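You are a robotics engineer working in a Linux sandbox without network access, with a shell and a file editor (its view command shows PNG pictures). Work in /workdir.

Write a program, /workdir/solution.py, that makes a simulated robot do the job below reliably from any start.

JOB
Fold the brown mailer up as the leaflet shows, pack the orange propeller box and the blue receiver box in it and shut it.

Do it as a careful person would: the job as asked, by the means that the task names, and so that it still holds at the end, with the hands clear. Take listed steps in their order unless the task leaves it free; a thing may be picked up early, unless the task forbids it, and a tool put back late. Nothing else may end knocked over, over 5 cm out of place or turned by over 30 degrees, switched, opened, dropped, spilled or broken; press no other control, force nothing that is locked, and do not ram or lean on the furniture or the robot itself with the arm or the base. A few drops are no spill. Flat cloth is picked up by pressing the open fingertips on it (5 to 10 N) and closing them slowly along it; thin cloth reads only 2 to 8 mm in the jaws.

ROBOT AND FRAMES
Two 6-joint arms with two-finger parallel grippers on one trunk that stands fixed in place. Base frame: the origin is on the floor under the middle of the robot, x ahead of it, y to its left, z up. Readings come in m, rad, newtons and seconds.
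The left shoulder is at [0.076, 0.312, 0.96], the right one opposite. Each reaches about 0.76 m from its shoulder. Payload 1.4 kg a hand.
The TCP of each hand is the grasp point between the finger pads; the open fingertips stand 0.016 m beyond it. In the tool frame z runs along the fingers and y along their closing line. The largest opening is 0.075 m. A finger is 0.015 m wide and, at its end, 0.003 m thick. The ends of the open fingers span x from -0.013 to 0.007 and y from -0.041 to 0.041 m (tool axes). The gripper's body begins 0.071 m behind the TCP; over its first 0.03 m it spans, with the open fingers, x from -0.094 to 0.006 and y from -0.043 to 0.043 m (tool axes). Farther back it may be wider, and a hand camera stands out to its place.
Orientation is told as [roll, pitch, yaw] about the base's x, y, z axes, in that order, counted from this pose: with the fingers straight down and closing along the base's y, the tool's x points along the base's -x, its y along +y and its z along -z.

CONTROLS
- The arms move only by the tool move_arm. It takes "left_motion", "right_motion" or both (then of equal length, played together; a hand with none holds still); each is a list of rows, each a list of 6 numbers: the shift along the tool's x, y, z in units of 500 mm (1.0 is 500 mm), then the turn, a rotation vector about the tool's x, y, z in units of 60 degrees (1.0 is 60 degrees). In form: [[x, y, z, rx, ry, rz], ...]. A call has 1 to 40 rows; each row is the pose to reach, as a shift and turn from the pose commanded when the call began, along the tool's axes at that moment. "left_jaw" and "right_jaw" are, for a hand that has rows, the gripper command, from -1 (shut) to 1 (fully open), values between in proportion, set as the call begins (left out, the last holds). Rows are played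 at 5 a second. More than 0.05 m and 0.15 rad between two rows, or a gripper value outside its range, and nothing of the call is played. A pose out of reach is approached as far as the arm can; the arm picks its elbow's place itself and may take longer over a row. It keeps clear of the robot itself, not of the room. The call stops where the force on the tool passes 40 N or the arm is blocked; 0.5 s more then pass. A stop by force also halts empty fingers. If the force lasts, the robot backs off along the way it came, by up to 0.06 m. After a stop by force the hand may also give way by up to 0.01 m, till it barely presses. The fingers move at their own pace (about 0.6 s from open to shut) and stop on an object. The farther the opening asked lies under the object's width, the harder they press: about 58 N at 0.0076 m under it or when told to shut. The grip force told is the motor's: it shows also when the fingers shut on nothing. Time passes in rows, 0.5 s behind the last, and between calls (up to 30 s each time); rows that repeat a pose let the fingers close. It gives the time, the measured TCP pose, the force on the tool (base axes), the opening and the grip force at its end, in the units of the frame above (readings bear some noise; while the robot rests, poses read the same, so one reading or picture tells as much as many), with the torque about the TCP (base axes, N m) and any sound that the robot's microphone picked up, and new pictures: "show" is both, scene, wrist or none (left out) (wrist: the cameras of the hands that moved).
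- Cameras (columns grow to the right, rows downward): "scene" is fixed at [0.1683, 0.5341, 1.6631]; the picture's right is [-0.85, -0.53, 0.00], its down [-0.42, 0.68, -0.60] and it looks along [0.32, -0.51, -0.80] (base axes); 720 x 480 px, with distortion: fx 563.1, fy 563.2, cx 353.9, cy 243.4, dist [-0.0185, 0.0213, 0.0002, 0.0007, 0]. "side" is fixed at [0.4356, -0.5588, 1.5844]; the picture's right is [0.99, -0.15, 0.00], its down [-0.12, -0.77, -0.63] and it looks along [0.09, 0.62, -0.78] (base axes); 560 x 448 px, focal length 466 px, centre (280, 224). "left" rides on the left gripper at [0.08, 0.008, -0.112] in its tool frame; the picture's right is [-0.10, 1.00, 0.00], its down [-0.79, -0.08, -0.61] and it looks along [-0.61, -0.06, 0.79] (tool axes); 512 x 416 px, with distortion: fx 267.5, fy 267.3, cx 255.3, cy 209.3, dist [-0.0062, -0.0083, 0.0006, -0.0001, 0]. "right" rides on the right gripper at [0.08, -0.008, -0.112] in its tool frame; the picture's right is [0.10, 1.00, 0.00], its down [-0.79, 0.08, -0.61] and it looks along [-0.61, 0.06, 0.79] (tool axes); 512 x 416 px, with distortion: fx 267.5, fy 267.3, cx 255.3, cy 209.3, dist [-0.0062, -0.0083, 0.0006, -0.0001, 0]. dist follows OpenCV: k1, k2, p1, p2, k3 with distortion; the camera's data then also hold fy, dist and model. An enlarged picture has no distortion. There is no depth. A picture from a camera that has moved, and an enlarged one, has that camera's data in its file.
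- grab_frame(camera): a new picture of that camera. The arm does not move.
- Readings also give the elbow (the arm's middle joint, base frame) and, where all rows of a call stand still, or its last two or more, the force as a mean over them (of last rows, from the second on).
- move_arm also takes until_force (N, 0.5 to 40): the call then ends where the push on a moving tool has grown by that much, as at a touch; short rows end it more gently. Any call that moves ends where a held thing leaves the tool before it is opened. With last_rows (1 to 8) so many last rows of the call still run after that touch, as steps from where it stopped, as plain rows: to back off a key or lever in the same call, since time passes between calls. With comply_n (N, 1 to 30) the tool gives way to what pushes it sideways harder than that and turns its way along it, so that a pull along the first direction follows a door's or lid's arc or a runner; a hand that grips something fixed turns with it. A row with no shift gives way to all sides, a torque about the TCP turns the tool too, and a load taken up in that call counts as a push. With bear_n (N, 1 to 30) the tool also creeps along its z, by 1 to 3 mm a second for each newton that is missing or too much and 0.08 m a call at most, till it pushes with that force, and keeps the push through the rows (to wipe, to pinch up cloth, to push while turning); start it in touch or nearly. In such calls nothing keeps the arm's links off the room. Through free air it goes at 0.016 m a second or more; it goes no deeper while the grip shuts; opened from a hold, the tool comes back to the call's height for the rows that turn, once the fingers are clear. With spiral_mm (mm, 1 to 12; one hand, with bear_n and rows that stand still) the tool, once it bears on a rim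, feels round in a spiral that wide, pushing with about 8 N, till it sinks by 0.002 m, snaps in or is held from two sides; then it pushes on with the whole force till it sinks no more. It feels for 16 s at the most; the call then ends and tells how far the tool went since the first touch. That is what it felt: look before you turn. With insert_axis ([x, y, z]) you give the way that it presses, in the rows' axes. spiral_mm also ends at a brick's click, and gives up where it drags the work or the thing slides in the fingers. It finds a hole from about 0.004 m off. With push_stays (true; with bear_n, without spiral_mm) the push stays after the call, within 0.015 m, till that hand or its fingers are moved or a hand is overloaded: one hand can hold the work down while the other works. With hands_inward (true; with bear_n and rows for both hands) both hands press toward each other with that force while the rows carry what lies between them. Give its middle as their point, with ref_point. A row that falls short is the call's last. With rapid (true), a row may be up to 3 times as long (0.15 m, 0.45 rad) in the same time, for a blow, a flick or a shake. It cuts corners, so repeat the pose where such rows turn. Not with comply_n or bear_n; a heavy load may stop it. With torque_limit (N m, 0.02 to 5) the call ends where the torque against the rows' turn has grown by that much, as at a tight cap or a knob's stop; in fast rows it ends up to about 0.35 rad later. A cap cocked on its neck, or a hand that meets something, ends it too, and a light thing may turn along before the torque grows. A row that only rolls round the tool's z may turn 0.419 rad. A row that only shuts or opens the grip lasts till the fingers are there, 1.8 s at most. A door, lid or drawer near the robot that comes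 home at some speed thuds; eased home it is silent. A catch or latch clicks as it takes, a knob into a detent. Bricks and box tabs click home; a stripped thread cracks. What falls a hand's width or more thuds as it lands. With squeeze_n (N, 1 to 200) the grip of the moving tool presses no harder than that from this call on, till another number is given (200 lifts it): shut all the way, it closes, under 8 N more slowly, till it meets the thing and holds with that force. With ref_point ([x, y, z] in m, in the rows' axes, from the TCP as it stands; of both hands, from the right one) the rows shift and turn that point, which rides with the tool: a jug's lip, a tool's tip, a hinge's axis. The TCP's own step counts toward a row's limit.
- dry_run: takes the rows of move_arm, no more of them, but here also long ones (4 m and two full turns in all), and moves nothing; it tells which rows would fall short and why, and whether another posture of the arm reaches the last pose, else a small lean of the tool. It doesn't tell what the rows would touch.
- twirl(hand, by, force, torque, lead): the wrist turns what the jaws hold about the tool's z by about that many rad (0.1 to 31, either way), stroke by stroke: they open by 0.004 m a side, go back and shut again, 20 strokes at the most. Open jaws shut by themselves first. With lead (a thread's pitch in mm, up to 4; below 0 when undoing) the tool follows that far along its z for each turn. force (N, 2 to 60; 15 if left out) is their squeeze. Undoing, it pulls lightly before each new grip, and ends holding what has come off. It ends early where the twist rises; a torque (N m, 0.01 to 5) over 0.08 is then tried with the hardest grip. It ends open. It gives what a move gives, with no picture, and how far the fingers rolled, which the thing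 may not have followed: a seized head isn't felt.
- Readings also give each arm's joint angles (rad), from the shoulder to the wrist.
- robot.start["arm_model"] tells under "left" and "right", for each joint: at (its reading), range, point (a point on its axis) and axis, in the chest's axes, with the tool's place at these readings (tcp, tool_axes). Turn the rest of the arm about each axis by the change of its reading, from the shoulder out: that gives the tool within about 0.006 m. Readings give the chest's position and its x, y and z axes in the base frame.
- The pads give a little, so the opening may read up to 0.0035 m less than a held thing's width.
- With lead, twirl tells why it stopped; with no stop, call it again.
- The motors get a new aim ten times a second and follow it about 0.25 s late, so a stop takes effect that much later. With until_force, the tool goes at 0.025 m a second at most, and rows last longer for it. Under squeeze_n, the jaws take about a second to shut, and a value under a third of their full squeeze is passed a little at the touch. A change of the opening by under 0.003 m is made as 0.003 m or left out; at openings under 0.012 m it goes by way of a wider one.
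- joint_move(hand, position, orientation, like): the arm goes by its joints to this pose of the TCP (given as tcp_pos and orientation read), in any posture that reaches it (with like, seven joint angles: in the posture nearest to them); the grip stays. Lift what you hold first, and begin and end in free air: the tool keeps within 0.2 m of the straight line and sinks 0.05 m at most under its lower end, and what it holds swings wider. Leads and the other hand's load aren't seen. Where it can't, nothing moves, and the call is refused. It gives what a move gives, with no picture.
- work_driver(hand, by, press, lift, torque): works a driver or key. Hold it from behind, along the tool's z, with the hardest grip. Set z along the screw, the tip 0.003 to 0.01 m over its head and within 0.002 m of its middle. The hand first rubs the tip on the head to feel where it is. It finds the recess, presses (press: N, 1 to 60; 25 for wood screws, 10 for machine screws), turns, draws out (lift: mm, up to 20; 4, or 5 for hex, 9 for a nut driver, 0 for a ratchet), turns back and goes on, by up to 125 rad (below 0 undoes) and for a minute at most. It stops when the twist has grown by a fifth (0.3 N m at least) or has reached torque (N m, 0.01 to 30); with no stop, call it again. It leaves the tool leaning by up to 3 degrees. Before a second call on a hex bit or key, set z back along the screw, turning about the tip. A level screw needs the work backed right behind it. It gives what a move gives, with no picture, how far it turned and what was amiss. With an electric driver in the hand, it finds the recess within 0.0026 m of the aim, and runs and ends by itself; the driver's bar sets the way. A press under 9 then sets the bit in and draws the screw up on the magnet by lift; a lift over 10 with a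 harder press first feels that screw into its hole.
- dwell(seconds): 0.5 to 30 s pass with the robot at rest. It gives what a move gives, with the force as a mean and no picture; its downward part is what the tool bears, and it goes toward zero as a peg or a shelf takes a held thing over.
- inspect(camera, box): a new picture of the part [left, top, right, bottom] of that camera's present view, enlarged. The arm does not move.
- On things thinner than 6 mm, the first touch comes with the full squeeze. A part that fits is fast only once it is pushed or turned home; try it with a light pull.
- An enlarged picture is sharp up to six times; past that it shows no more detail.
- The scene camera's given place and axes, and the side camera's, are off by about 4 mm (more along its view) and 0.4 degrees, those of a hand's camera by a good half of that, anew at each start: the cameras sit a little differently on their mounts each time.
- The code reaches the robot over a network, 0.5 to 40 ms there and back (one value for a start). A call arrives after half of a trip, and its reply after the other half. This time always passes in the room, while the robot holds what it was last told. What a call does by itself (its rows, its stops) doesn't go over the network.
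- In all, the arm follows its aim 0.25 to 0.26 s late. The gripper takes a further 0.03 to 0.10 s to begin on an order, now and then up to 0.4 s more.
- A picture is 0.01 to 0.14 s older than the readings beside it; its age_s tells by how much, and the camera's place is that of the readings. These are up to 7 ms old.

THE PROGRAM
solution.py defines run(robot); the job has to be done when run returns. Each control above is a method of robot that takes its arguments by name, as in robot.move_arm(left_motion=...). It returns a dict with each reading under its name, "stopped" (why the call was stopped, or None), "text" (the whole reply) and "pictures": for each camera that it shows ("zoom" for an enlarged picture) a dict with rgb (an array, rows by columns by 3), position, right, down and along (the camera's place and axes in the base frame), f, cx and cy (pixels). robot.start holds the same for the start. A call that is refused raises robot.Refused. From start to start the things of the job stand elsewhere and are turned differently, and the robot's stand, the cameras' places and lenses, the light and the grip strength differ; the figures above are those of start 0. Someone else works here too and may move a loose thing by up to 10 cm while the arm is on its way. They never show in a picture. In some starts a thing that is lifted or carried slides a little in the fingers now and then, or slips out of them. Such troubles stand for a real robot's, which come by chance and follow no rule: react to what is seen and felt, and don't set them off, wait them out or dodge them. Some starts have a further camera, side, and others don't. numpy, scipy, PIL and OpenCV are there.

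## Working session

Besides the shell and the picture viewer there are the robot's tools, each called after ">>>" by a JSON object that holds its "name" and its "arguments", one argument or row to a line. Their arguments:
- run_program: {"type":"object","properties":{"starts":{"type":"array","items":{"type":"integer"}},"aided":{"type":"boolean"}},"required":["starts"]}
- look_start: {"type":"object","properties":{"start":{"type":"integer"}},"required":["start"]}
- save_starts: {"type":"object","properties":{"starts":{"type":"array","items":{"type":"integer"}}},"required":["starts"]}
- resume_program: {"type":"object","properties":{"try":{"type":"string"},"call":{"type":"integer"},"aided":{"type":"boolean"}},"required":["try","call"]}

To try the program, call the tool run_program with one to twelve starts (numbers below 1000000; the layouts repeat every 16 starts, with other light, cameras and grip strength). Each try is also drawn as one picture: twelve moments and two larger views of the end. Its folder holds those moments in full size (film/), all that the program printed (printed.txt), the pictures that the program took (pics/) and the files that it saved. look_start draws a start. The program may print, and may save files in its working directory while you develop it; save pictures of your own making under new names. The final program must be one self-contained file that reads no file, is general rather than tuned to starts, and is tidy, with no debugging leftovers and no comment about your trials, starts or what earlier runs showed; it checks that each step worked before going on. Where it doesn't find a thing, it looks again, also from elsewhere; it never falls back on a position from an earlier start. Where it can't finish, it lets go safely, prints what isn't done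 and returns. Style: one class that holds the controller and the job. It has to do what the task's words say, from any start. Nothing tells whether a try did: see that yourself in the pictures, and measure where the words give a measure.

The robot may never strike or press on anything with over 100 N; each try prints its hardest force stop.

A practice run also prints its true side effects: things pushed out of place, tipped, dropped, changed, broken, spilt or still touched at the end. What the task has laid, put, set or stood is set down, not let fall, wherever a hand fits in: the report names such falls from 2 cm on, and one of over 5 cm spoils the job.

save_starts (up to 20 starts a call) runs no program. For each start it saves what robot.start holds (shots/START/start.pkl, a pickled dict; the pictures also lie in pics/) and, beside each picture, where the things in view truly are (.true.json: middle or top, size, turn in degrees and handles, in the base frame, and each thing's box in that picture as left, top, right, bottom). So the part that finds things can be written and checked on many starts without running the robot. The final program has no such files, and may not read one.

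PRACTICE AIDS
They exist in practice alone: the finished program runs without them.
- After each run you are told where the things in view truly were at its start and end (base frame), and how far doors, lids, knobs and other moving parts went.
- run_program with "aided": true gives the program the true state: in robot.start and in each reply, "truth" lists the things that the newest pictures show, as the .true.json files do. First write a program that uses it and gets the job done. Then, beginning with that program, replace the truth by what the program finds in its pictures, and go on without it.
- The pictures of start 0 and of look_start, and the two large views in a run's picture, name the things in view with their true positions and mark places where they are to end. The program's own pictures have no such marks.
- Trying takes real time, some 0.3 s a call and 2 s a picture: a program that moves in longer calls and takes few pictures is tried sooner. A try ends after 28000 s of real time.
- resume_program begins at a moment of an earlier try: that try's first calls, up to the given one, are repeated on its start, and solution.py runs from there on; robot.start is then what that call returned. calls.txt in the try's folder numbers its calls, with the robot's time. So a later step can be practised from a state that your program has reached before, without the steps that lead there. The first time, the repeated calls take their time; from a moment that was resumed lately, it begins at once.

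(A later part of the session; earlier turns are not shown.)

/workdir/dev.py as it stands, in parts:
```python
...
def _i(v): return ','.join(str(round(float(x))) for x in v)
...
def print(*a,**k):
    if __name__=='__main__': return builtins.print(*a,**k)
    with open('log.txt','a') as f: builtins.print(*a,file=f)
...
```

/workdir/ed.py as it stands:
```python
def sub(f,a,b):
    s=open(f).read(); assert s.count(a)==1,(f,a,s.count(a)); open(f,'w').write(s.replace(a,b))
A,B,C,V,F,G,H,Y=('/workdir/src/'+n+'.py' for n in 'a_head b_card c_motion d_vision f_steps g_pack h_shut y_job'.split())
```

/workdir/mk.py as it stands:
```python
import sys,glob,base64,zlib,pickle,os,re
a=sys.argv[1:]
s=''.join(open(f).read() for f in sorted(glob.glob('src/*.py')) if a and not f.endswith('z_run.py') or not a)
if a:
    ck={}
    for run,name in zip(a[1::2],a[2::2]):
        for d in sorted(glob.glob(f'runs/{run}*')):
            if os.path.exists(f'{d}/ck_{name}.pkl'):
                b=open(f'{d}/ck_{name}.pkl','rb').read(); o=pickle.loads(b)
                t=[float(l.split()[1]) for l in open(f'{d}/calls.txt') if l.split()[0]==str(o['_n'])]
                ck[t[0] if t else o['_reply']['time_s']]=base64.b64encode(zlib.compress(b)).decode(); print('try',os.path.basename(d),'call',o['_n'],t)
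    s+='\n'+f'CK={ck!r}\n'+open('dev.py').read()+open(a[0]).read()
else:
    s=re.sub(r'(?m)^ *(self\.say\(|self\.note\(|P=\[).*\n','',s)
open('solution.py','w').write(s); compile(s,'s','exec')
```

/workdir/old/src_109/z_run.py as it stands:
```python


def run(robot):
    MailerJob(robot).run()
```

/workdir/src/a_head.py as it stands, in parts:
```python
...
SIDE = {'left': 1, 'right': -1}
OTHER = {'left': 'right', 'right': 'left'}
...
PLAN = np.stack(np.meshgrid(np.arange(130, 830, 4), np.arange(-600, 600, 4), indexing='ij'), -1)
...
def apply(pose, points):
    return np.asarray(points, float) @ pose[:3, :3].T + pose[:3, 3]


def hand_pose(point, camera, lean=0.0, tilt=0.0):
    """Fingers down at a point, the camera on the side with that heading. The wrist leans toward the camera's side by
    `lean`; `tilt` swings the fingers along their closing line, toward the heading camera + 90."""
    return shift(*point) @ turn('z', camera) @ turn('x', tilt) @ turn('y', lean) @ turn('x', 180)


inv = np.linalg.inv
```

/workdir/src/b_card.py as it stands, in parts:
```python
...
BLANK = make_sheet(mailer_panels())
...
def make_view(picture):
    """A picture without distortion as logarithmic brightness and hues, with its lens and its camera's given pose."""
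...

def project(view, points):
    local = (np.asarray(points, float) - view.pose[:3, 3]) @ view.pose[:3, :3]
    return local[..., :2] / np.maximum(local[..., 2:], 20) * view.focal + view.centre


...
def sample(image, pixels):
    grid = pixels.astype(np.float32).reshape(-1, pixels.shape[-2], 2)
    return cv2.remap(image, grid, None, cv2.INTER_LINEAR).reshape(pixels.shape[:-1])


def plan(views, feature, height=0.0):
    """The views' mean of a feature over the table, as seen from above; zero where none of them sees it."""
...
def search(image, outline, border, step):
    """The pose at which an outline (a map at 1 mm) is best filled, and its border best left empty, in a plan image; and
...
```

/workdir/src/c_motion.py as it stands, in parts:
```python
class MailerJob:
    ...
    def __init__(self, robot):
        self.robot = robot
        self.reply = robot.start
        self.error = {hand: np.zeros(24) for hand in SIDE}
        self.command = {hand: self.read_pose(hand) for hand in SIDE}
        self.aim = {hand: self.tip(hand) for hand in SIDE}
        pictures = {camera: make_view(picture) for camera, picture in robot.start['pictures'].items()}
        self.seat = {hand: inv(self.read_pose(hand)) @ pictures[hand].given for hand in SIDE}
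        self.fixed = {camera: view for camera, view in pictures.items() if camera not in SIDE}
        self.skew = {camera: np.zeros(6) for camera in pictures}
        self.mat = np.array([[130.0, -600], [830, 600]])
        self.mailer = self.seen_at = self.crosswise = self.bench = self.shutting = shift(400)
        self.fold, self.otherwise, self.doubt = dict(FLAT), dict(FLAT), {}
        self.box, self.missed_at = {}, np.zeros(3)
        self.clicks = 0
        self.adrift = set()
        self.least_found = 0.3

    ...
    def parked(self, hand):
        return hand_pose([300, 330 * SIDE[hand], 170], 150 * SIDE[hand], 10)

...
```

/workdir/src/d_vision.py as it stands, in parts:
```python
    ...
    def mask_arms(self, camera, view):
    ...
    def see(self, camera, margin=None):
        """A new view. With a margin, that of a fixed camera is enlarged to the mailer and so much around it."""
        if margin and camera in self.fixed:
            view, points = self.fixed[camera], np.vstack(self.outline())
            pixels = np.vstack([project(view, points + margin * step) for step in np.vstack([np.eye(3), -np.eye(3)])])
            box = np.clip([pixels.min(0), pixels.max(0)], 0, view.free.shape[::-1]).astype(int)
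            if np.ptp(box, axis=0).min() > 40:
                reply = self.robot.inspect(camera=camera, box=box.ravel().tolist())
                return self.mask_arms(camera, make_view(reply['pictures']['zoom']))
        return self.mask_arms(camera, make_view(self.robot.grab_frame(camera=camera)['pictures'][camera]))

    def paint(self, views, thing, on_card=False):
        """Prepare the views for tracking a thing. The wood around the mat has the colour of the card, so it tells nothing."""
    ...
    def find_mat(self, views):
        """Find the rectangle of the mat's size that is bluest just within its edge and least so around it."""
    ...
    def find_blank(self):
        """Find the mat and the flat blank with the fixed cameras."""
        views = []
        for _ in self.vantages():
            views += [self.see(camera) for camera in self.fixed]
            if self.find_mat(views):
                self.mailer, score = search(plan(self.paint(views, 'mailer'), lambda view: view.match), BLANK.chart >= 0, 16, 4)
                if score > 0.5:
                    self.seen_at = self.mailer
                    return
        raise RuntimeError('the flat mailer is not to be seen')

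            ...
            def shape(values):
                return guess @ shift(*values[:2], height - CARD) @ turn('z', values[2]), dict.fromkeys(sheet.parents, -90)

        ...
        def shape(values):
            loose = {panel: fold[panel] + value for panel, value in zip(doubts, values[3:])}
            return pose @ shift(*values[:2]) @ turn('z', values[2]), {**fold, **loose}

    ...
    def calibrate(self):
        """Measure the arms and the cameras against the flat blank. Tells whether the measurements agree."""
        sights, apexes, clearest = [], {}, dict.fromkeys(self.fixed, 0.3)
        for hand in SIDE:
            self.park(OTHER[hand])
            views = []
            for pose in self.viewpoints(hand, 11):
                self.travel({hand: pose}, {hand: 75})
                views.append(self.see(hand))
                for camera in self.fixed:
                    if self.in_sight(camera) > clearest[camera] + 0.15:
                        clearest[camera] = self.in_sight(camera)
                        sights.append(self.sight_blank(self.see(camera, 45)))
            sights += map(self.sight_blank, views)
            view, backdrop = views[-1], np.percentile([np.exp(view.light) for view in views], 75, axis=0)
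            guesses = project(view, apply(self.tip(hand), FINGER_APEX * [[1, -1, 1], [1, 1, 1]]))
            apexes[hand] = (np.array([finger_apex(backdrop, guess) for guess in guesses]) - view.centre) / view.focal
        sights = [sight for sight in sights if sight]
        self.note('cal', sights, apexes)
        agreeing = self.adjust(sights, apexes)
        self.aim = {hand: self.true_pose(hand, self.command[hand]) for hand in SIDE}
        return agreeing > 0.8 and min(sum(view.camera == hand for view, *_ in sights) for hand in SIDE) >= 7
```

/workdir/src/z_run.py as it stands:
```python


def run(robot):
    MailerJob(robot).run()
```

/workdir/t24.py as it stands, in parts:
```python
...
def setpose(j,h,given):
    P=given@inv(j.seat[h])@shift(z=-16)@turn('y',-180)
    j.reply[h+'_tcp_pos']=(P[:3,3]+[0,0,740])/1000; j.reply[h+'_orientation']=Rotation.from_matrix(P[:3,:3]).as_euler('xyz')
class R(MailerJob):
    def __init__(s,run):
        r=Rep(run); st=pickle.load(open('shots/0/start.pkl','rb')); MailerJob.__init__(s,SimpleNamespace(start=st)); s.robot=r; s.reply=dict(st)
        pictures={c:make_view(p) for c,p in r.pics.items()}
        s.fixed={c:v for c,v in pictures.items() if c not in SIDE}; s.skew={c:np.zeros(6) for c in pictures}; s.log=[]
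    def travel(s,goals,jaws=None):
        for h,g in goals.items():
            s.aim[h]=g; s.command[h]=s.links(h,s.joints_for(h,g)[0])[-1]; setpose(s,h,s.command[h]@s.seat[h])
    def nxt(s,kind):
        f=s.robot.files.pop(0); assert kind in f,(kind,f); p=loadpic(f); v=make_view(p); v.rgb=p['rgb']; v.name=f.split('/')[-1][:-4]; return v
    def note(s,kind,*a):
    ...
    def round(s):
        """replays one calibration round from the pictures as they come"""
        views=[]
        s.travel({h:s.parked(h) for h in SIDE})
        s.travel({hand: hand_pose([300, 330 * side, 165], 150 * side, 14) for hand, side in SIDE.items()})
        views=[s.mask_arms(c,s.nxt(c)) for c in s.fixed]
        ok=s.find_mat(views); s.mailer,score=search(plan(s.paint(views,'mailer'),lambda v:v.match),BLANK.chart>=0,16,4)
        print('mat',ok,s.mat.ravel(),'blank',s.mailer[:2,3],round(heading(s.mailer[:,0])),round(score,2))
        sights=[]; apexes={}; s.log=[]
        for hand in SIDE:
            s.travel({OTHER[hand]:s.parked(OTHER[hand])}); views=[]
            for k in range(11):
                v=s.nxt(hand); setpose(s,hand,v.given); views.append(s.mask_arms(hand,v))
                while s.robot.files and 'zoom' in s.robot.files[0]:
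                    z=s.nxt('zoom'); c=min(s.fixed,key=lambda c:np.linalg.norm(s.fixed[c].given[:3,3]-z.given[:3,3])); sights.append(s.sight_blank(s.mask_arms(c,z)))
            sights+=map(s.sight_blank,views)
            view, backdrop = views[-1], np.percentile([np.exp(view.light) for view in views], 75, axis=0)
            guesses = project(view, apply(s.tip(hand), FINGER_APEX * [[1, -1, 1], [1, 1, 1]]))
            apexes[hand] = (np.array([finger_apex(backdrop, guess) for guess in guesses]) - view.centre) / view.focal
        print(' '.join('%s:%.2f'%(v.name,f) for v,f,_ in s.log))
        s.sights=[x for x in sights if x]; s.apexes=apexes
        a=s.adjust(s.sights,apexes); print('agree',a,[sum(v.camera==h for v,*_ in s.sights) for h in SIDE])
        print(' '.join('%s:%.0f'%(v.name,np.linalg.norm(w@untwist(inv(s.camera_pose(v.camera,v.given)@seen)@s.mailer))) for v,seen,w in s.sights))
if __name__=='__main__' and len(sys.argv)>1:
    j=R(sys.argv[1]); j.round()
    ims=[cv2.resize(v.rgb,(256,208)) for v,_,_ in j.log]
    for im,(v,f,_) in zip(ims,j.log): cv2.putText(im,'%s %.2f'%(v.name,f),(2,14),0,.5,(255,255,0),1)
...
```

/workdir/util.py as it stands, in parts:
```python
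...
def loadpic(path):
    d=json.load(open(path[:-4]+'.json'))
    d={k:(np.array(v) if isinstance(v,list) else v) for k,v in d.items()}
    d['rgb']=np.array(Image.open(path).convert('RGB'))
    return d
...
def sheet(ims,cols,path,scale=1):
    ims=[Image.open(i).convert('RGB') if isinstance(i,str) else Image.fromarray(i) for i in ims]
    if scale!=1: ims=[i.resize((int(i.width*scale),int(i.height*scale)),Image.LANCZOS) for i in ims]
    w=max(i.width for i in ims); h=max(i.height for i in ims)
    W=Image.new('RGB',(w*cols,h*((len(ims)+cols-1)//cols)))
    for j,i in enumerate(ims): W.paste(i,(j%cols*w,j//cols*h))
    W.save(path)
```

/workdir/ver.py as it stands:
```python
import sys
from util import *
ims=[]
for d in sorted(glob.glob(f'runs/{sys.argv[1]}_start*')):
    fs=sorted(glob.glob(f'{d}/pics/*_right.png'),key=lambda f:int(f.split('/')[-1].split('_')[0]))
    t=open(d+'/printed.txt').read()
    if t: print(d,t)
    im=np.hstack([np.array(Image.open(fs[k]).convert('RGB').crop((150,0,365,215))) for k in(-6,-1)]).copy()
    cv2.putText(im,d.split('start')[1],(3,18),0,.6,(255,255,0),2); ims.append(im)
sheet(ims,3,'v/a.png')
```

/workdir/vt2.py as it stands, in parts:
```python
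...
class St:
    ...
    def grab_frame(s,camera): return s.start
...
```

```bash
cd /workdir && cat src/a_head.py | tail -40; cat off.py; sed -n 120,200p dev.py; cat > t27.py <<'E'
exec(open('rp.py').read())
def hues(views):
    near=(np.abs(PLAN-[420,0])<[200,330]).all(-1)
    seen=plan(views,lambda v:np.ones_like(v.light))>0.9
    H=np.stack([plan(views,lambda v:v.warmth),plan(views,lambda v:v.green)],-1)[near&seen]
    mid=np.percentile(H[:,0],[10,90]).mean()
    for _ in range(3):
        c,m=np.median(H[H[:,0]>mid],0),np.median(H[H[:,0]<=mid],0); mid=(c[0]+m[0])/2
    return c,m,(H[:,0]>mid).mean()
np.set_printoptions(precision=2,suppress=True)
for D in sorted(glob.glob('runs/10[89]_start*/')):
    fs=sorted(glob.glob(D+'pics/*.png'))[:60]; out=[]
    for cam in ('scene','side','left','right'):
        f=[x for x in fs if x.endswith(cam+'.png') and '/000_' not in x][:11 if cam in SIDE else 1]
        if not f: out.append(' '*30); continue
        vs=[make_view(loadpic(x)) for x in f]
        if cam in SIDE:
            for v in vs: v.free[230:]=0
        c,m,s=hues(vs); out.append('%5.2f %4.2f d%4.2f s%.2f |'%(*(c+m)/2,c[0]-m[0],s))
    print(D[-4:-1],*out)
E
time python t27.py
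```

```text
def twist(six):
    """Pose from a shift and a rotation vector in rad."""
    pose = shift(*six[:3])
    pose[:3, :3] = cv2.Rodrigues(np.array(six[3:], float))[0]
    return pose


def untwist(pose):
    return np.r_[pose[:3, 3], Rotation.from_matrix(pose[:3, :3]).as_rotvec()]


def sin(degrees):
    return np.sin(np.radians(degrees))


def cos(degrees):
    return np.cos(np.radians(degrees))


def wrap(degrees, period=360):
    return (degrees + period / 2) % period - period / 2


def heading(vector):
    return np.degrees(np.arctan2(vector[1], vector[0]))


def apply(pose, points):
    return np.asarray(points, float) @ pose[:3, :3].T + pose[:3, 3]


def hand_pose(point, camera, lean=0.0, tilt=0.0):
    """Fingers down at a point, the camera on the side with that heading. The wrist leans toward the camera's side by
    `lean`; `tilt` swings the fingers along their closing line, toward the heading camera + 90."""
    return shift(*point) @ turn('z', camera) @ turn('x', tilt) @ turn('y', lean) @ turn('x', 180)


inv = np.linalg.inv


import glob,pickle,sys
exec(''.join(open(f).read() for f in sorted(glob.glob('/workdir/src/*.py')) if not f.endswith('z_run.py'))+"\nCK=''\n"+open('/workdir/dev.py').read())
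class Stub:
    Refused=Exception
    def __init__(s,i): s.start=pickle.load(open(f'/workdir/shots/{i}/start.pkl','rb'))
def drawj(j,clouds,ang,c=(0,0,100),half=240,px=400):
    T=pframes(ang); out=[]
    for V in (np.array([[1,0,0],[0,1,0]]),np.array([[1,0,0],[0,0,1]]),np.array([[0,1,0],[0,0,1]])):
        im=np.full((px,px,3),255,np.uint8); f=lambda P:(((P-c)@V.T)*[1,-1]*px/2/half+px/2).astype(np.int32)
        for P,col in zip(clouds,((0,0,255),(255,0,0),(0,160,0))):
            for u in f(apply(inv(j.mailer),P)): cv2.circle(im,tuple(map(int,u)),0,col,-1)
        for n in PANELS: cv2.polylines(im,[f(apply(T[n],PANELS[n][3]))],True,(0,90,150),1,cv2.LINE_AA)
        out.append(im)
    return np.hstack(out)
def report(j,tag,ang,**hands):
    P={h:cloud(j,h,T,w) for h,(T,w) in hands.items()}
    print(tag,*[f"{h[0]}: slack {j.joints_for(h,hands[h][0])[1]:.2f} shelf {shelfgap(P[h]):.0f} z {P[h][len(_F)*2:,2].min():.0f} {cardgap(j,P[h],ang)}" for h in P],*(['gap',round(cKDTree(P['left']).query(P['right'])[0].min())] if len(P)>1 else []))
    return list(P.values())
class Off(Dev):
    """ideal robot, no physics"""
    def play(s,paths,jaws=None,**o):
        n=max(map(len,paths.values())); w={h:(jaws or {}).get(h,s.opening(h)) for h in SIDE}; lo=dict(gap=999,shelf=999,slack=9); s.robot.n+=1
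        for i in sorted({*range(0,n,2),n-1}):
            T={h:paths[h][min(i,len(paths[h])-1)] if h in paths else s.aim[h] for h in SIDE}
            P={h:cloud(s,h,T[h],w[h]) for h in SIDE}
            lo['gap']=min(lo['gap'],cKDTree(P['left']).query(P['right'][::2],distance_upper_bound=40)[0].min())
            for h in paths: lo['shelf']=min(lo['shelf'],shelfgap(P[h])); lo['slack']=min(lo['slack'],s.joints_for(h,T[h])[1])
        if lo['gap']<14 or lo['shelf']<6 or lo['slack']<.04:
            import traceback; print('WARN',[f'{f.name}:{f.lineno}' for f in traceback.extract_stack()[-5:-1]],list(paths),{k:round(float(v),2) for k,v in lo.items()})
        for h in paths: s.aim[h]=paths[h][-1]; s.reply[h+'_grip_width']=w[h]/1000
        return True
    def tip(s,h): return s.aim[h] if hasattr(s,'aim') else MailerJob.tip(s,h)
    def press(s,*a,**k): return True
    def say(s,*a,**k): pass
    def cheat(s,*a,**k): pass
    def resync(s,h): pass
    def check(s,n): pass
def offjob(run=None,ck=None,i=2):
    st=Stub(i); st.dwell=lambda **k:None; j=Off(Proxy(st)); j.reply=dict(j.reply)
    if run:
        d=pickle.load(open(glob.glob(f'/workdir/runs/{run}*/ck_{ck}.pkl')[0],'rb')); j.reply={}; restore(j,d)
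    return j
def begin(robot,cls=None):
    if not CK: return (cls or Dev)(Proxy(robot))
    j=object.__new__(cls or Dev); j.robot=Proxy(robot); j.reply=robot.dwell(seconds=.5); restore(j,pickle.loads(zlib.decompress(base64.b64decode(CK[min(CK,key=lambda t:abs(t+.6-j.reply['time_s']))])))); j.robot.n+=1; return j
def restore(j,d):
    j.robot.n=d.pop('_n'); j.robot.truth=d.pop('_truth'); j.fixed=d.pop('_fixed'); last=d.pop('_reply')
    if 'left_tcp_pos' not in j.reply: j.reply=last
    for c,sh in d.pop('_shape').items(): j.fixed[c].light=j.fixed[c].free=np.ones(sh,np.float32)
    j.adrift=set(); j.least_found=.3; j.missed_at=np.zeros(3); j.__dict__.update(d)
def _strip(v): return SimpleNamespace(**{k:x for k,x in v.__dict__.items() if k in('camera','given','pose','focal','centre','call','pic')})
def _see(s,*a):
    v=MailerJob.see(s,*a); v.call=s.robot.n; p=s.robot.pic; v.pic={**p,'rgb':cv2.imencode('.jpg',p['rgb'],[cv2.IMWRITE_JPEG_QUALITY,94,cv2.IMWRITE_JPEG_SAMPLING_FACTOR,cv2.IMWRITE_JPEG_SAMPLING_FACTOR_444])[1]}; return v
def _note(s,kind,*a):
    t=s.robot.truth
    if kind=='box':
        name,score,found=a; k={'orange':'orange propeller box','blue':'blue receiver box'}[name]; o=[]
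        if k in t: o=[s.box[name][:2,3]-np.array(t[k]['centre'][:2])*1000,round(wrap(heading(s.box[name][:,0])-t[k]['yaw'],180))]
        print(s.robot.n,'box',name,'%.2f %.2f'%(score,found),*o)
    if kind=='interrupted': print(s.robot.n,'INTERRUPTED',a[0],[f'{f.name}:{f.lineno}' for f in traceback.extract_tb(a[0].__traceback__)][1:6])
    if kind=='packed': print(s.robot.n,'packed',a[0],_i(np.array(a[1])*100))
    if kind=='sight': s.__dict__.setdefault('_q',[]).append(f'{a[0].camera[:2]}{a[1]*100:.0f}')
    if kind=='cal':
        print('sights',len(s._q),'worst',sorted(s._q,key=lambda q:q[2:])[:3]); s._q=[]
        pickle.dump(dict(sights=[(_strip(v),p,w) for v,p,w in a[0]],apexes=a[1],mailer=s.mailer,mat=s.mat,seat=s.seat,skew=s.skew,truth=t),open('cal_%d.pkl'%s.robot.n,'wb'))
    if kind=='look':
        views,stray,fit=a; found,pose,fold=fit.found,fit.pose,fit.fold; o=[]
        d={k:v for k,v in s.__dict__.items() if k not in('robot','fixed')}; d['reply']={k:v for k,v in s.reply.items() if k not in('pictures','truth','text')}
        pickle.dump(dict(state=d,views=[_strip(v) for v in views],stray=stray,truth=t),open('look_%d.pkl'%s.robot.n,'wb'))
        if 'brown mailer' in t:
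            M,f=s.true_state(); D=inv(M)@pose; e={n:round(fold[n]-f[n]) for n in f if abs(fold[n]-f[n])>(8 if 'ear' in n else 5)}
            o=[D[:2,3],round(heading(D[:,0])),e or '']
        if np.hypot(*fit.values[:2])>9 and stray<10 or abs(fit.values[2])>3.5 and stray<10: print(s.robot.n,'moved',_i(fit.values[:3]),[f.name for f in traceback.extract_stack()[-5:-2]])
        if not getattr(s,'QUIET',0) or found<.4 or stray==45 or o and (o[2] or np.abs(o[0]-s.__dict__.setdefault('_off',o[0])).max()>3): print(s.robot.n,'look',''.join(v.camera[1] for v in views),'%.2f'%found,*o)
Dev.see=_see; Dev.note=_note
STAGES=['prepare','clear_way','raise_front','raise_back','fold_ears','raise_sides','roll_sides','pack','clear_front','fold_wings','fold_tuck','shut']
import builtins,traceback
def print(*a,**k):
    if __name__=='__main__': return builtins.print(*a,**k)
    with open('log.txt','a') as f: builtins.print(*a,file=f)
def stages(j,first=0,last=12):
    s=None
    try:
        for s in STAGES[first:last]:
            j.work_through(getattr(j,s)); j.check(s)
            if s in STAGES[7:11]: j.boxes()
        if last==12: j.park(*SIDE)
        builtins.print('OK')
    except RuntimeError as e: print('UNFINISHED',e); builtins.print('UNFINISHED',s,e)
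    except Exception: print(traceback.format_exc()); builtins.print('CRASH',s,traceback.format_exc()[-300:])
    print({n.replace('left ','L').replace('right ','R'):round(v) for n,v in j.true_state()[1].items() if abs(v)>2})
144 -0.22 0.04 d0.53 s0.73 | -0.22 0.02 d0.48 s0.77 | -0.11 0.04 d0.59 s0.68 | -0.07 0.04 d0.59 s0.73 |
145 -0.06 0.04 d0.61 s0.56 | -0.13 0.03 d0.49 s0.54 | -0.01 0.05 d0.66 s0.50 |  0.11 0.05 d0.58 s0.49 |
146 -0.09 0.04 d0.44 s0.72 |  0.04 0.08 d0.66 s0.56 |  0.11 0.08 d0.65 s0.57 |  0.08 0.07 d0.58 s0.56 |
147 -0.26 0.01 d0.47 s0.61 | -0.04 0.04 d0.71 s0.49 | -0.12 0.07 d0.60 s0.54 | -0.01 0.04 d0.64 s0.53 |
148  0.02 0.06 d0.52 s0.55 |  0.07 0.06 d0.62 s0.69 |  0.10 0.07 d0.64 s0.53 |  0.04 0.07 d0.58 s0.52 |
150 -0.10 0.04 d0.50 s0.61 | -0.02 0.06 d0.64 s0.40 |  0.02 0.07 d0.70 s0.48 |  0.04 0.04 d0.63 s0.48 |
151  0.01 0.04 d0.66 s0.46 | -0.06 0.07 d0.66 s0.46 |  0.03 0.07 d0.66 s0.46 |  0.06 0.05 d0.62 s0.50 |
152 -0.15 0.06 d0.51 s0.68 | -0.12 0.07 d0.65 s0.62 |  0.05 0.05 d0.73 s0.60 | -0.09 0.05 d0.72 s0.48 |
159 -0.12 0.04 d0.44 s0.87 | -0.20 0.05 d0.45 s0.73 |  0.04 0.05 d0.59 s0.56 | -0.02 0.05 d0.50 s0.61 |
165 -0.16 0.04 d0.65 s0.54 | -0.12 0.02 d0.62 s0.58 | -0.06 0.04 d0.57 s0.50 | -0.13 0.05 d0.56 s0.54 |
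169 -0.11 0.05 d0.58 s0.72 | -0.25 0.04 d0.45 s0.73 | -0.02 0.07 d0.77 s0.60 |  0.03 0.06 d0.67 s0.59 |
171  0.01 0.08 d0.75 s0.55 |  0.07 0.08 d0.76 s0.52 |  0.12 0.07 d0.69 s0.52 |  0.05 0.08 d0.68 s0.46 |
159 -0.12 0.04 d0.44 s0.87 | -0.20 0.05 d0.45 s0.73 |  0.04 0.05 d0.59 s0.57 | -0.02 0.05 d0.50 s0.61 |
160 -0.14 0.02 d0.46 s0.72 | -0.18 0.03 d0.44 s0.77 | -0.17 0.04 d0.44 s0.72 | -0.23 0.06 d0.42 s0.70 |
161  0.01 0.02 d0.40 s0.51 |  0.11 0.06 d0.61 s0.43 |  0.10 0.07 d0.60 s0.51 |  0.06 0.07 d0.53 s0.51 |
162 -0.13 0.04 d0.73 s0.62 | -0.18 0.02 d0.44 s0.68 | -0.05 0.04 d0.59 s0.57 | -0.02 0.03 d0.53 s0.59 |
163 -0.17 0.02 d0.57 s0.62 | -0.15 0.02 d0.70 s0.50 | -0.04 0.02 d0.61 s0.56 | -0.04 0.04 d0.61 s0.53 |
164 -0.01 0.04 d0.55 s0.64 |  0.19 0.04 d0.43 s0.35 |  0.09 0.06 d0.65 s0.54 |  0.09 0.05 d0.59 s0.52 |
166 -0.16 0.03 d0.43 s0.50 | -0.20 0.02 d0.44 s0.57 |  0.01 0.07 d0.70 s0.49 |  0.00 0.07 d0.62 s0.48 |
170 -0.12 0.04 d0.58 s0.61 | -0.22 0.03 d0.47 s0.69 | -0.10 0.06 d0.67 s0.66 | -0.18 0.05 d0.55 s0.58 |
172 -0.23 0.01 d0.42 s0.73 | -0.08 0.04 d0.65 s0.49 | -0.06 0.04 d0.68 s0.50 |  0.01 0.04 d0.55 s0.59 |
173 -0.20 0.02 d0.44 s0.71 |  0.01 0.05 d0.86 s0.38 |  0.03 0.06 d0.88 s0.58 | -0.27 0.10 d0.79 s0.42 |
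174 -0.17 0.04 d0.47 s0.71 | -0.08 0.05 d0.64 s0.65 | -0.06 0.07 d0.70 s0.70 | -0.09 0.04 d0.43 s0.65 |
175 -0.22 0.03 d0.45 s0.77 | -0.19 0.06 d0.64 s0.57 | -0.08 0.06 d0.59 s0.64 | -0.06 0.05 d0.57 s0.61 |
real	0m10.912s
user	0m10.946s
sys	0m0.587s
```

```bash
cd /workdir && cat > t28.py <<'E'
import sys; sys.argv=sys.argv[:1]
exec(open('t24.py').read())
def allh(views): 
    seen=plan(views,lambda v:np.ones_like(v.light))>0.9
    return seen,np.stack([plan(views,lambda v:v.warmth),plan(views,lambda v:v.green)],-1)
def blind(views):
    near=(np.abs(PLAN-[420,0])<[200,330]).all(-1)
    seen,H=allh(views); H=H[near&seen]
    mid=np.percentile(H[:,0],[10,90]).mean()
    for _ in range(3):
        c,m=np.median(H[H[:,0]>mid],0),np.median(H[H[:,0]<=mid],0); mid=(c[0]+m[0])/2
    return c,m
def known(j,views):
    seen,H=allh(views)
    card=sample(np.float32(BLANK.chart>=0),apply(inv(j.mailer),np.insert(PLAN,2,0,-1))[...,:2]+300)>0.5
    mat=((PLAN>j.mat[0])&(PLAN<j.mat[1])).all(-1)&~card
    return np.median(H[seen&card],0),np.median(H[seen&mat],0)
f=lambda c,m:'%5.2f %4.2f d%4.2f'%(*(c+m)/2,c[0]-m[0])
for D in sorted(glob.glob('runs/10[89]_start*')):
    s=R(D[5:]); out=[]
    s.travel({hand: hand_pose([300, 330 * side, 165], 150 * side, 14) for hand, side in SIDE.items()})
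    views=[s.mask_arms(c,s.nxt(c)) for c in s.fixed]
    ok=s.find_mat(views); s.mailer,score=search(plan(s.paint(views,'mailer'),lambda v:v.match),BLANK.chart>=0,16,4)
    for v in views: out.append(f(*known(s,[v]))+' b'+'%5.2f'%(sum(blind([v]))[0]/2)+' |')
    try:
      for hand in SIDE:
        s.travel({OTHER[hand]:s.parked(OTHER[hand])}); views=[]
        for k in range(11):
            v=s.nxt(hand); setpose(s,hand,v.given); views.append(s.mask_arms(hand,v))
            while s.robot.files and 'zoom' in s.robot.files[0]: s.robot.files.pop(0)
        out.append(f(*known(s,views))+' b'+'%5.2f'%(sum(blind(views))[0]/2)+' |')
    except AssertionError: pass
    print(D[-3:],'%.2f'%score,*out)
E
time python t28.py
```

```text
144 0.75 -0.13 0.05 d0.72 b-0.14 | -0.10 0.05 d0.71 b-0.20 | -0.06 0.05 d0.70 b-0.14 | -0.06 0.05 d0.68 b-0.09 |
145 0.55 -0.01 0.05 d0.71 b-0.00 | -0.06 0.05 d0.63 b-0.06 | -0.02 0.06 d0.71 b-0.02 |  0.09 0.06 d0.61 b 0.07 |
146 0.77  0.04 0.07 d0.71 b-0.00 |  0.04 0.09 d0.77 b 0.02 |  0.11 0.09 d0.75 b 0.10 |  0.07 0.09 d0.73 b 0.06 |
147 0.81 -0.09 0.03 d0.72 b-0.11 | -0.04 0.04 d0.70 b-0.04 | -0.13 0.07 d0.66 b-0.15 |  0.03 0.04 d0.60 b-0.01 |
148 0.64  0.04 0.07 d0.59 b 0.04 |  0.11 0.07 d0.73 b 0.09 |  0.13 0.07 d0.63 b 0.09 |  0.06 0.08 d0.66 b 0.03 |
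150 0.76 -0.03 0.06 d0.62 b-0.04 | -0.02 0.06 d0.64 b-0.02 |  0.04 0.07 d0.71 b 0.03 |  0.05 0.05 d0.66 b 0.03 |
151 0.75  0.02 0.04 d0.67 b 0.01 | -0.05 0.07 d0.66 b-0.06 |  0.04 0.07 d0.70 b 0.03 |  0.09 0.06 d0.66 b 0.06 |
152 0.49 -0.01 0.08 d0.77 b-0.04 | -0.08 0.08 d0.72 b-0.10 |
159 0.58  0.02 0.07 d0.73 b-0.07 | -0.09 0.08 d0.66 b-0.10 |  0.05 0.06 d0.71 b-0.02 | -0.00 0.06 d0.61 b-0.03 |
165 0.63 -0.14 0.04 d0.69 b-0.14 | -0.10 0.02 d0.63 b-0.11 | -0.03 0.04 d0.56 b-0.07 | -0.14 0.05 d0.57 b-0.15 |
169 0.62 -0.05 0.07 d0.72 b-0.05 | -0.07 0.08 d0.82 b-0.16 | -0.02 0.08 d0.80 b-0.03 |  0.02 0.07 d0.78 b 0.03 |
171 0.76  0.05 0.09 d0.80 b 0.03 |  0.09 0.08 d0.78 b 0.07 |  0.15 0.08 d0.67 b 0.10 |  0.07 0.09 d0.68 b 0.04 |
159 0.58  0.02 0.07 d0.73 b-0.07 | -0.09 0.08 d0.66 b-0.10 |  0.05 0.06 d0.71 b-0.02 | -0.00 0.06 d0.61 b-0.03 |
160 0.66 -0.08 0.04 d0.58 b-0.09 | -0.14 0.05 d0.53 b-0.17 | -0.10 0.05 d0.57 b-0.18 | -0.26 0.07 d0.58 b-0.29 |
161 0.66  0.12 0.05 d0.61 b 0.14 |  0.11 0.06 d0.61 b 0.11 |  0.09 0.07 d0.65 b 0.09 |  0.06 0.07 d0.55 b 0.04 |
162 0.87 -0.11 0.04 d0.77 b-0.12 | -0.11 0.04 d0.63 b-0.11 | -0.06 0.05 d0.70 b-0.09 | -0.01 0.04 d0.66 b-0.04 |
163 0.64 -0.10 0.04 d0.66 b-0.11 | -0.14 0.02 d0.70 b-0.15 | -0.03 0.03 d0.65 b-0.06 | -0.02 0.04 d0.66 b-0.06 |
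164 0.62  0.04 0.06 d0.68 b 0.04 |  0.05 0.07 d0.82 b 0.03 |  0.11 0.06 d0.64 b 0.07 |  0.10 0.06 d0.67 b 0.08 |
166 0.51 -0.06 0.05 d0.63 b-0.07 | -0.06 0.05 d0.70 b-0.07 |  0.02 0.08 d0.73 b 0.01 |  0.00 0.07 d0.66 b-0.00 |
170 0.68 -0.11 0.05 d0.62 b-0.12 | -0.09 0.05 d0.72 b-0.11 | -0.08 0.07 d0.70 b-0.10 | -0.16 0.05 d0.65 b-0.19 |
172 0.71 -0.16 0.03 d0.51 b-0.14 | -0.08 0.04 d0.65 b-0.08 | -0.04 0.05 d0.72 b-0.05 |  0.01 0.04 d0.58 b-0.02 |
173 0.77  0.00 0.05 d0.84 b-0.02 |  0.00 0.06 d0.90 b-0.00 |  0.03 0.06 d0.89 b 0.03 | -0.29 0.10 d0.83 b-0.29 |
174 0.85 -0.07 0.06 d0.67 b-0.13 | -0.07 0.06 d0.67 b-0.07 | -0.03 0.07 d0.66 b-0.06 | -0.02 0.06 d0.64 b-0.11 |
175 0.73 -0.10 0.06 d0.68 b-0.16 | -0.18 0.06 d0.67 b-0.19 |  0.00 0.07 d0.73 b-0.07 | -0.07 0.06 d0.67 b-0.09 |
real	0m24.387s
user	0m25.012s
sys	0m0.511s
```

```bash
cd /workdir && cat > /tmp/e.py <<'E'
from ed import *
sub(B,'''def project(view, points):''','''def without_cast(view, cast):
    """Shift a view's hues; the darker a pixel, the less a colour cast shows in it."""
    share = 1 - 12 / np.exp(view.light)
    view.warmth, view.green = view.warmth - float(cast[0]) * share, view.green - float(cast[1]) * share
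    return view


def project(view, points):''')
sub(C,'''        self.skew = {camera: np.zeros(6) for camera in pictures}
''','''        self.skew = {camera: np.zeros(6) for camera in pictures}
        self.cast = {camera: np.zeros(2) for camera in pictures}
''')
sub(V,'''        if margin and camera in self.fixed:
            view, points''','''        def view_of(picture):
            return self.mask_arms(camera, without_cast(make_view(picture), self.cast[camera]))

        if margin and camera in self.fixed:
            view, points''')
sub(V,'''                reply = self.robot.inspect(camera=camera, box=box.ravel().tolist())
                return self.mask_arms(camera, make_view(reply['pictures']['zoom']))
        return self.mask_arms(camera, make_view(self.robot.grab_frame(camera=camera)['pictures'][camera]))
''','''                return view_of(self.robot.inspect(camera=camera, box=box.ravel().tolist())['pictures']['zoom'])
        return view_of(self.robot.grab_frame(camera=camera)['pictures'][camera])

    def balance(self, camera, views):
        """Take out so much of a camera's colour cast that grey lies about midway between the card and the mat."""
        views = [view for view in views if view.camera == camera]
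        seen = (plan(views, lambda view: view.free) > 0.9) & (np.abs(PLAN - [420, 0]) < [200, 330]).all(-1)
        hues = np.dstack([plan(views, lambda view: view.warmth), plan(views, lambda view: view.green)])[seen]
        if len(hues) < 3000:
            return
        mat, card = np.percentile(hues, [10, 90], axis=0)
        for _ in range(3):
            warm = hues[:, 0] > (mat[0] + card[0]) / 2
            mat, card = np.median(hues[~warm], 0), np.median(hues[warm], 0)
        if card[0] - mat[0] > 0.35:
            excess = (mat + card) / 2 - np.clip((mat + card) / 2, [-0.08, 0.04], [0.1, 0.09])
            self.cast[camera] = self.cast[camera] + excess
            for view in views:
                without_cast(view, excess)
''')
sub(V,'''            views += [self.see(camera) for camera in self.fixed]
''','''            for camera in self.fixed:
                views.append(self.see(camera))
                self.balance(camera, views)
''')
sub(V,'''            sights += map(self.sight_blank, views)
''','''            self.balance(hand, views)
            sights += map(self.sight_blank, views)
''')
sub('dev.py','j.missed_at=np.zeros(3);','j.missed_at=np.zeros(3); j.cast={c:np.zeros(2) for c in d["skew"]};')
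sub('t24.py','''        ok=s.find_mat(views)''','''        for c in s.fixed: s.balance(c,views)
        ok=s.find_mat(views)''')
sub('t24.py','''            sights+=map(s.sight_blank,views)''','''            s.balance(hand,views); sights+=map(s.sight_blank,views)''')
sub('t24.py','''s.skew={c:np.zeros(6) for c in pictures};''','''s.skew={c:np.zeros(6) for c in pictures}; s.cast={c:np.zeros(2) for c in pictures};''')
sub('t24.py','''v=make_view(p); v.rgb''','''v=make_view(p); without_cast(v,s.cast[kind if kind!='zoom' else min(s.fixed,key=lambda c:np.linalg.norm(s.fixed[c].given[:3,3]-v.given[:3,3]))]); v.rgb''')
sub('t24.py','''print('agree',a,''','''print('cast',{c:_i(v*100) for c,v in s.cast.items()},'agree',a,''')
sub('t24.py','''    j.round()
''','''    pass
''') if open('t24.py').read().endswith('    j.round()\n') else None
E
PYTHONPATH=. python /tmp/e.py; tail -5 t24.py; (python t24.py 109_start173 > /tmp/o1 2>&1 &  python t24.py 109_start160 > /tmp/o2 2>&1; wait); cat /tmp/o1 /tmp/o2
```

```text
    j=R(sys.argv[1]); j.round()
    ims=[cv2.resize(v.rgb,(256,208)) for v,_,_ in j.log]
    for im,(v,f,_) in zip(ims,j.log): cv2.putText(im,'%s %.2f'%(v.name,f),(2,14),0,.5,(255,255,0),1)
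    csheet(ims,6,f'v/{sys.argv[1][-3:]}.png')
    pass
mat True [ 224. -424.  636.  248.] blank [ 462. -132.] -176 0.77
008_zoom:0.74 009_zoom:0.80 007_left:0.64 011_left:0.69 014_left:0.59 016_left:0.66 019_left:0.64 021_left:0.70 024_left:0.65 026_left:0.72 029_left:0.66 031_left:0.70 034_left:0.70 039_zoom:0.80 040_zoom:0.76 054_zoom:0.77 038_right:0.61 043_right:0.60 045_right:0.60 048_right:0.65 050_right:0.59 053_right:0.64 057_right:0.65 059_right:0.63 062_right:0.68 064_right:0.66 067_right:0.66
cast {'left': '0,0', 'right': '-21,1', 'scene': '0,0', 'side': '0,0'} agree 1.0 [11, 11]
008_zoom:1 009_zoom:1 007_left:3 011_left:2 014_left:2 016_left:1 019_left:1 021_left:1 024_left:0 026_left:2 029_left:2 031_left:1 034_left:2 039_zoom:0 040_zoom:1 054_zoom:0 038_right:2 043_right:2 045_right:1 048_right:3 050_right:1 053_right:1 057_right:1 059_right:2 062_right:1 064_right:1 067_right:1
mat True [ 376. -272.  788.  400.] blank [494.  72.] -116 0.7
008_zoom:0.79 009_zoom:0.79 007_left:0.72 012_left:0.75 014_left:0.71 017_left:0.70 019_left:0.70 022_left:0.70 026_left:0.73 029_left:0.77 031_left:0.74 034_left:0.70 036_left:0.75 049_zoom:0.74 040_right:0.59 043_right:0.71 045_right:0.58 048_right:0.60 051_right:0.68 054_right:0.68 057_right:0.75 059_right:0.73 062_right:0.66 064_right:0.66 067_right:0.65
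cast {'left': '-9,0', 'right': '-21,0', 'scene': '-1,0', 'side': '-9,-1'} agree 1.0 [11, 11]
008_zoom:1 009_zoom:0 007_left:1 012_left:1 014_left:1 017_left:3 019_left:1 022_left:1 026_left:1 029_left:2 031_left:1 034_left:0 036_left:2 049_zoom:1 040_right:1 043_right:1 045_right:1 048_right:1 051_right:1 054_right:3 057_right:3 059_right:1 062_right:1 064_right:2 067_right:2
```

```bash
cd /workdir && sed -n '505,575p' runs/109_start163/calls.txt | cut -c1-220; ls runs/109_start163; python ver.py 109
```

```text
505 908.0 s move_arm
506 911.0 s move_arm
507 915.3 s move_arm
508 916.8 s move_arm
509 918.4 s move_arm
510 921.6 s move_arm
511 921.6 s grab_frame
512 921.6 s inspect
513 921.7 s inspect
514 931.6 s move_arm
515 933.3 s move_arm
516 936.8 s move_arm
517 939.8 s move_arm
518 941.1 s move_arm
519 942.4 s move_arm
520 946.8 s move_arm
521 946.9 s grab_frame
522 946.9 s inspect
523 946.9 s inspect
524 956.1 s move_arm
525 957.9 s move_arm
526 961.4 s move_arm
527 964.4 s move_arm
528 965.7 s move_arm
529 967.0 s move_arm
530 971.8 s move_arm
531 971.9 s grab_frame
532 971.9 s inspect
533 971.9 s inspect
534 979.3 s move_arm
535 985.0 s move_arm
536 986.3 s move_arm
537 987.2 s move_arm
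538 988.1 s move_arm
539 989.0 s move_arm
540 990.0 s move_arm
541 991.1 s move_arm
542 993.1 s move_arm
543 994.2 s move_arm
544 995.5 s move_arm
545 996.7 s move_arm
546 997.8 s move_arm
547 998.7 s move_arm
548 1000.0 s move_arm
549 1001.6 s move_arm
550 1005.2 s move_arm
551 1005.2 s grab_frame
552 1005.2 s inspect
553 1005.3 s inspect
554 1015.1 s move_arm
555 1016.8 s move_arm
556 1020.4 s move_arm
557 1023.1 s move_arm
558 1024.4 s move_arm
559 1025.8 s move_arm
560 1029.5 s move_arm
561 1029.6 s grab_frame
562 1029.6 s inspect
563 1029.7 s inspect
564 1037.0 s move_arm
565 1042.8 s move_arm
566 1043.5 s move_arm
567 1044.4 s move_arm
568 1045.3 s move_arm
569 1046.3 s move_arm
570 1047.2 s move_arm
571 1048.5 s move_arm
572 1049.8 s move_arm
573 1051.7 s move_arm
574 1053.1 s move_arm
575 1055.0 s move_arm
calls.txt
film
film.png
pics
printed.txt
solution.py
runs/109_start160 Stopped, as the cameras and the arms do not agree. Not done: finding the mailer, making room, the front wall, the back wall, the ears, the outer side walls, the inner side walls, packing, room for the tuck flap, the wings, the tuck flap, shutting the lid.

runs/109_start163 Stopped, as a hand has met something. Not done: the inner side walls, packing, room for the tuck flap, the wings, the tuck flap, shutting the lid.

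runs/109_start173 Stopped, as the cameras and the arms do not agree. Not done: finding the mailer, making room, the front wall, the back wall, the ears, the outer side walls, the inner side walls, packing, room for the tuck flap, the wings, the tuck flap, shutting the lid.
```

View /workdir/v/a.png

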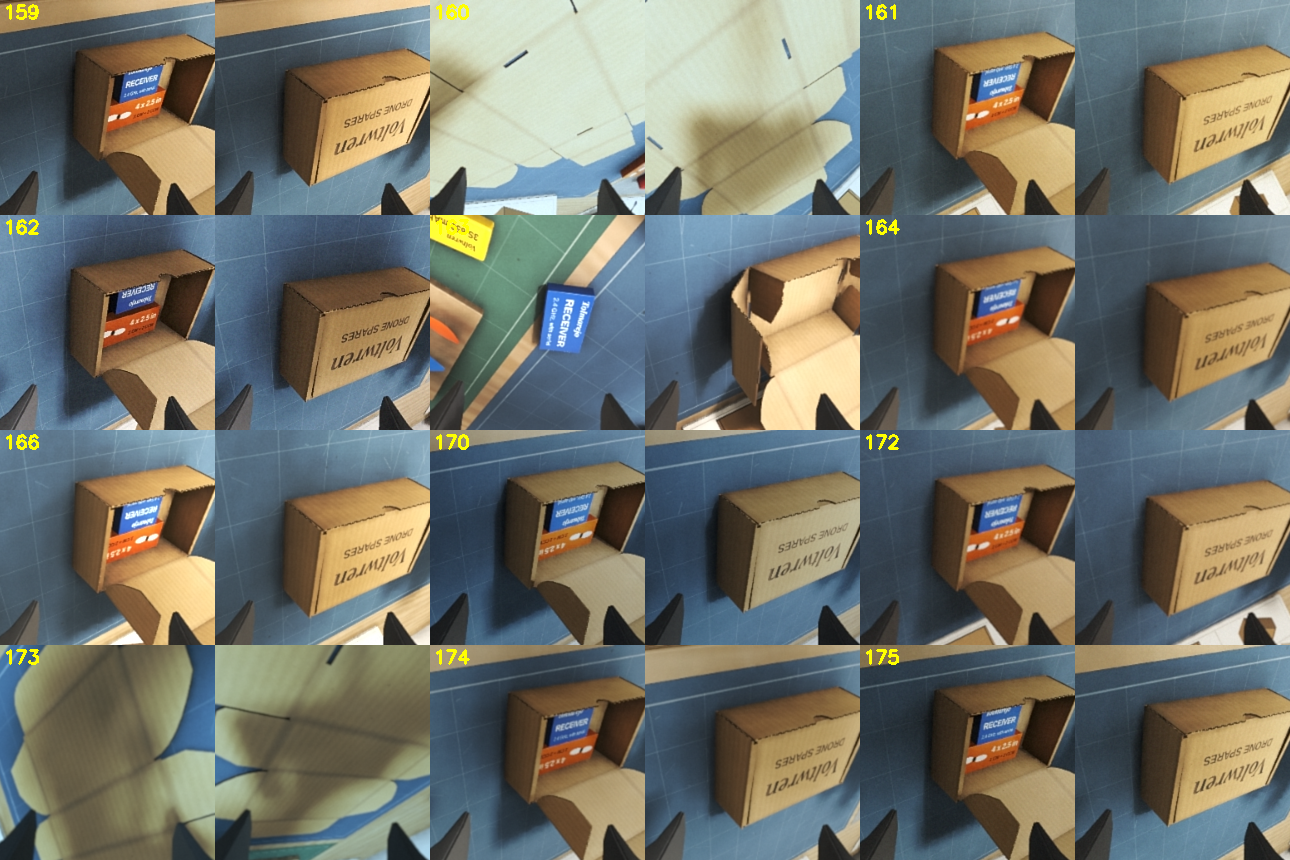

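```bash
cd /workdir && python mk.py && python lint.py; cat > t26.py <<'E'
import cv2,glob,numpy as np
from util import sheet
D='runs/109_start163/pics/'; ims=[]
for n in (579,599):
    im=cv2.imread(glob.glob(D+f'{n}_*.png')[0])[:,:,::-1]; ims.append(cv2.resize(im[20:220,130:330],(480,480),interpolation=cv2.INTER_CUBIC))
    for k,(a,b,c,d) in ((1,(.05,.2,.45,.8)),(2,(.3,.4,.9,1))):
        im=cv2.imread(glob.glob(D+f'{n+k}_*.png')[0])[:,:,::-1]; H,W=im.shape[:2]; im=im[int(b*H):int(d*H),int(a*W):int(c*W)]; s=480/max(im.shape); im=cv2.resize(im,None,fx=s,fy=s,interpolation=cv2.INTER_CUBIC); o=np.zeros((480,480,3),np.uint8); o[:im.shape[0],:im.shape[1]]=im; ims.append(o)
sheet(ims,3,'v/a.png')
E
python t26.py; ls runs/109_start163/pics | sed -n '575,612p' | tr '\n' ' '; ls runs/109_start163/film
```

```text
unused def __init__
00_0s.png
01_35s.png
02_112s.png
03_141s.png
04_208s.png
05_298s.png
06_472s.png
07_653s.png
08_812s.png
09_956s.png
10_1189s.png
11_1361s.png
```

View /workdir/v/a.png

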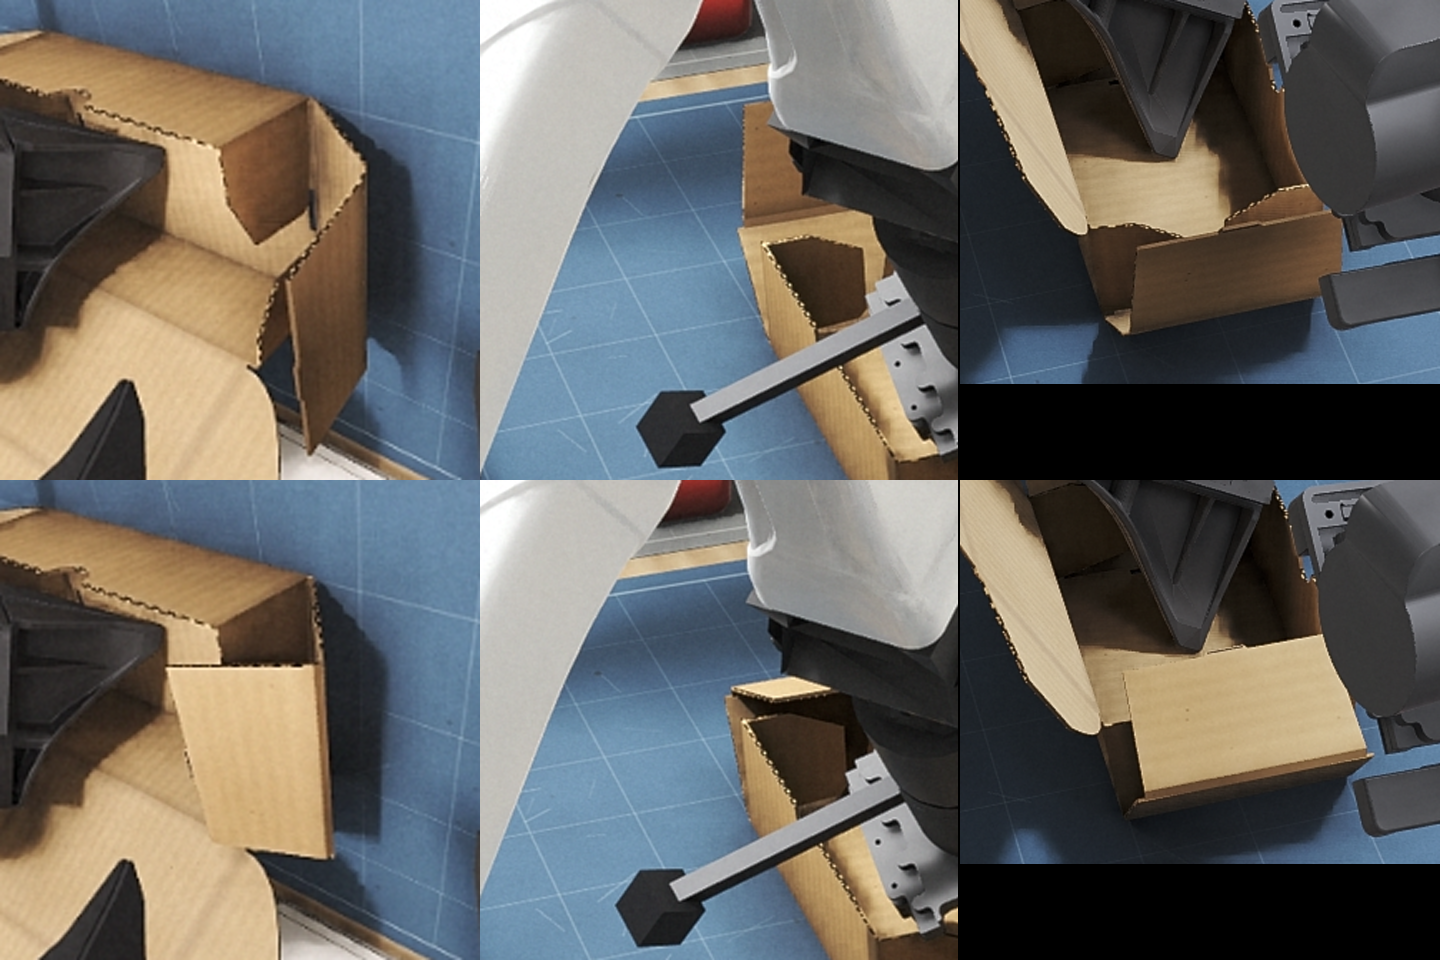

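```bash
cd /workdir && python mk.py && python lint.py; cp solution.py final_110.py; cp -r src old/src_110; awk 'length>132' solution.py | wc -l; grep -c "self.say\|self.note" solution.py
```

```text
unused def __init__
0
0
```

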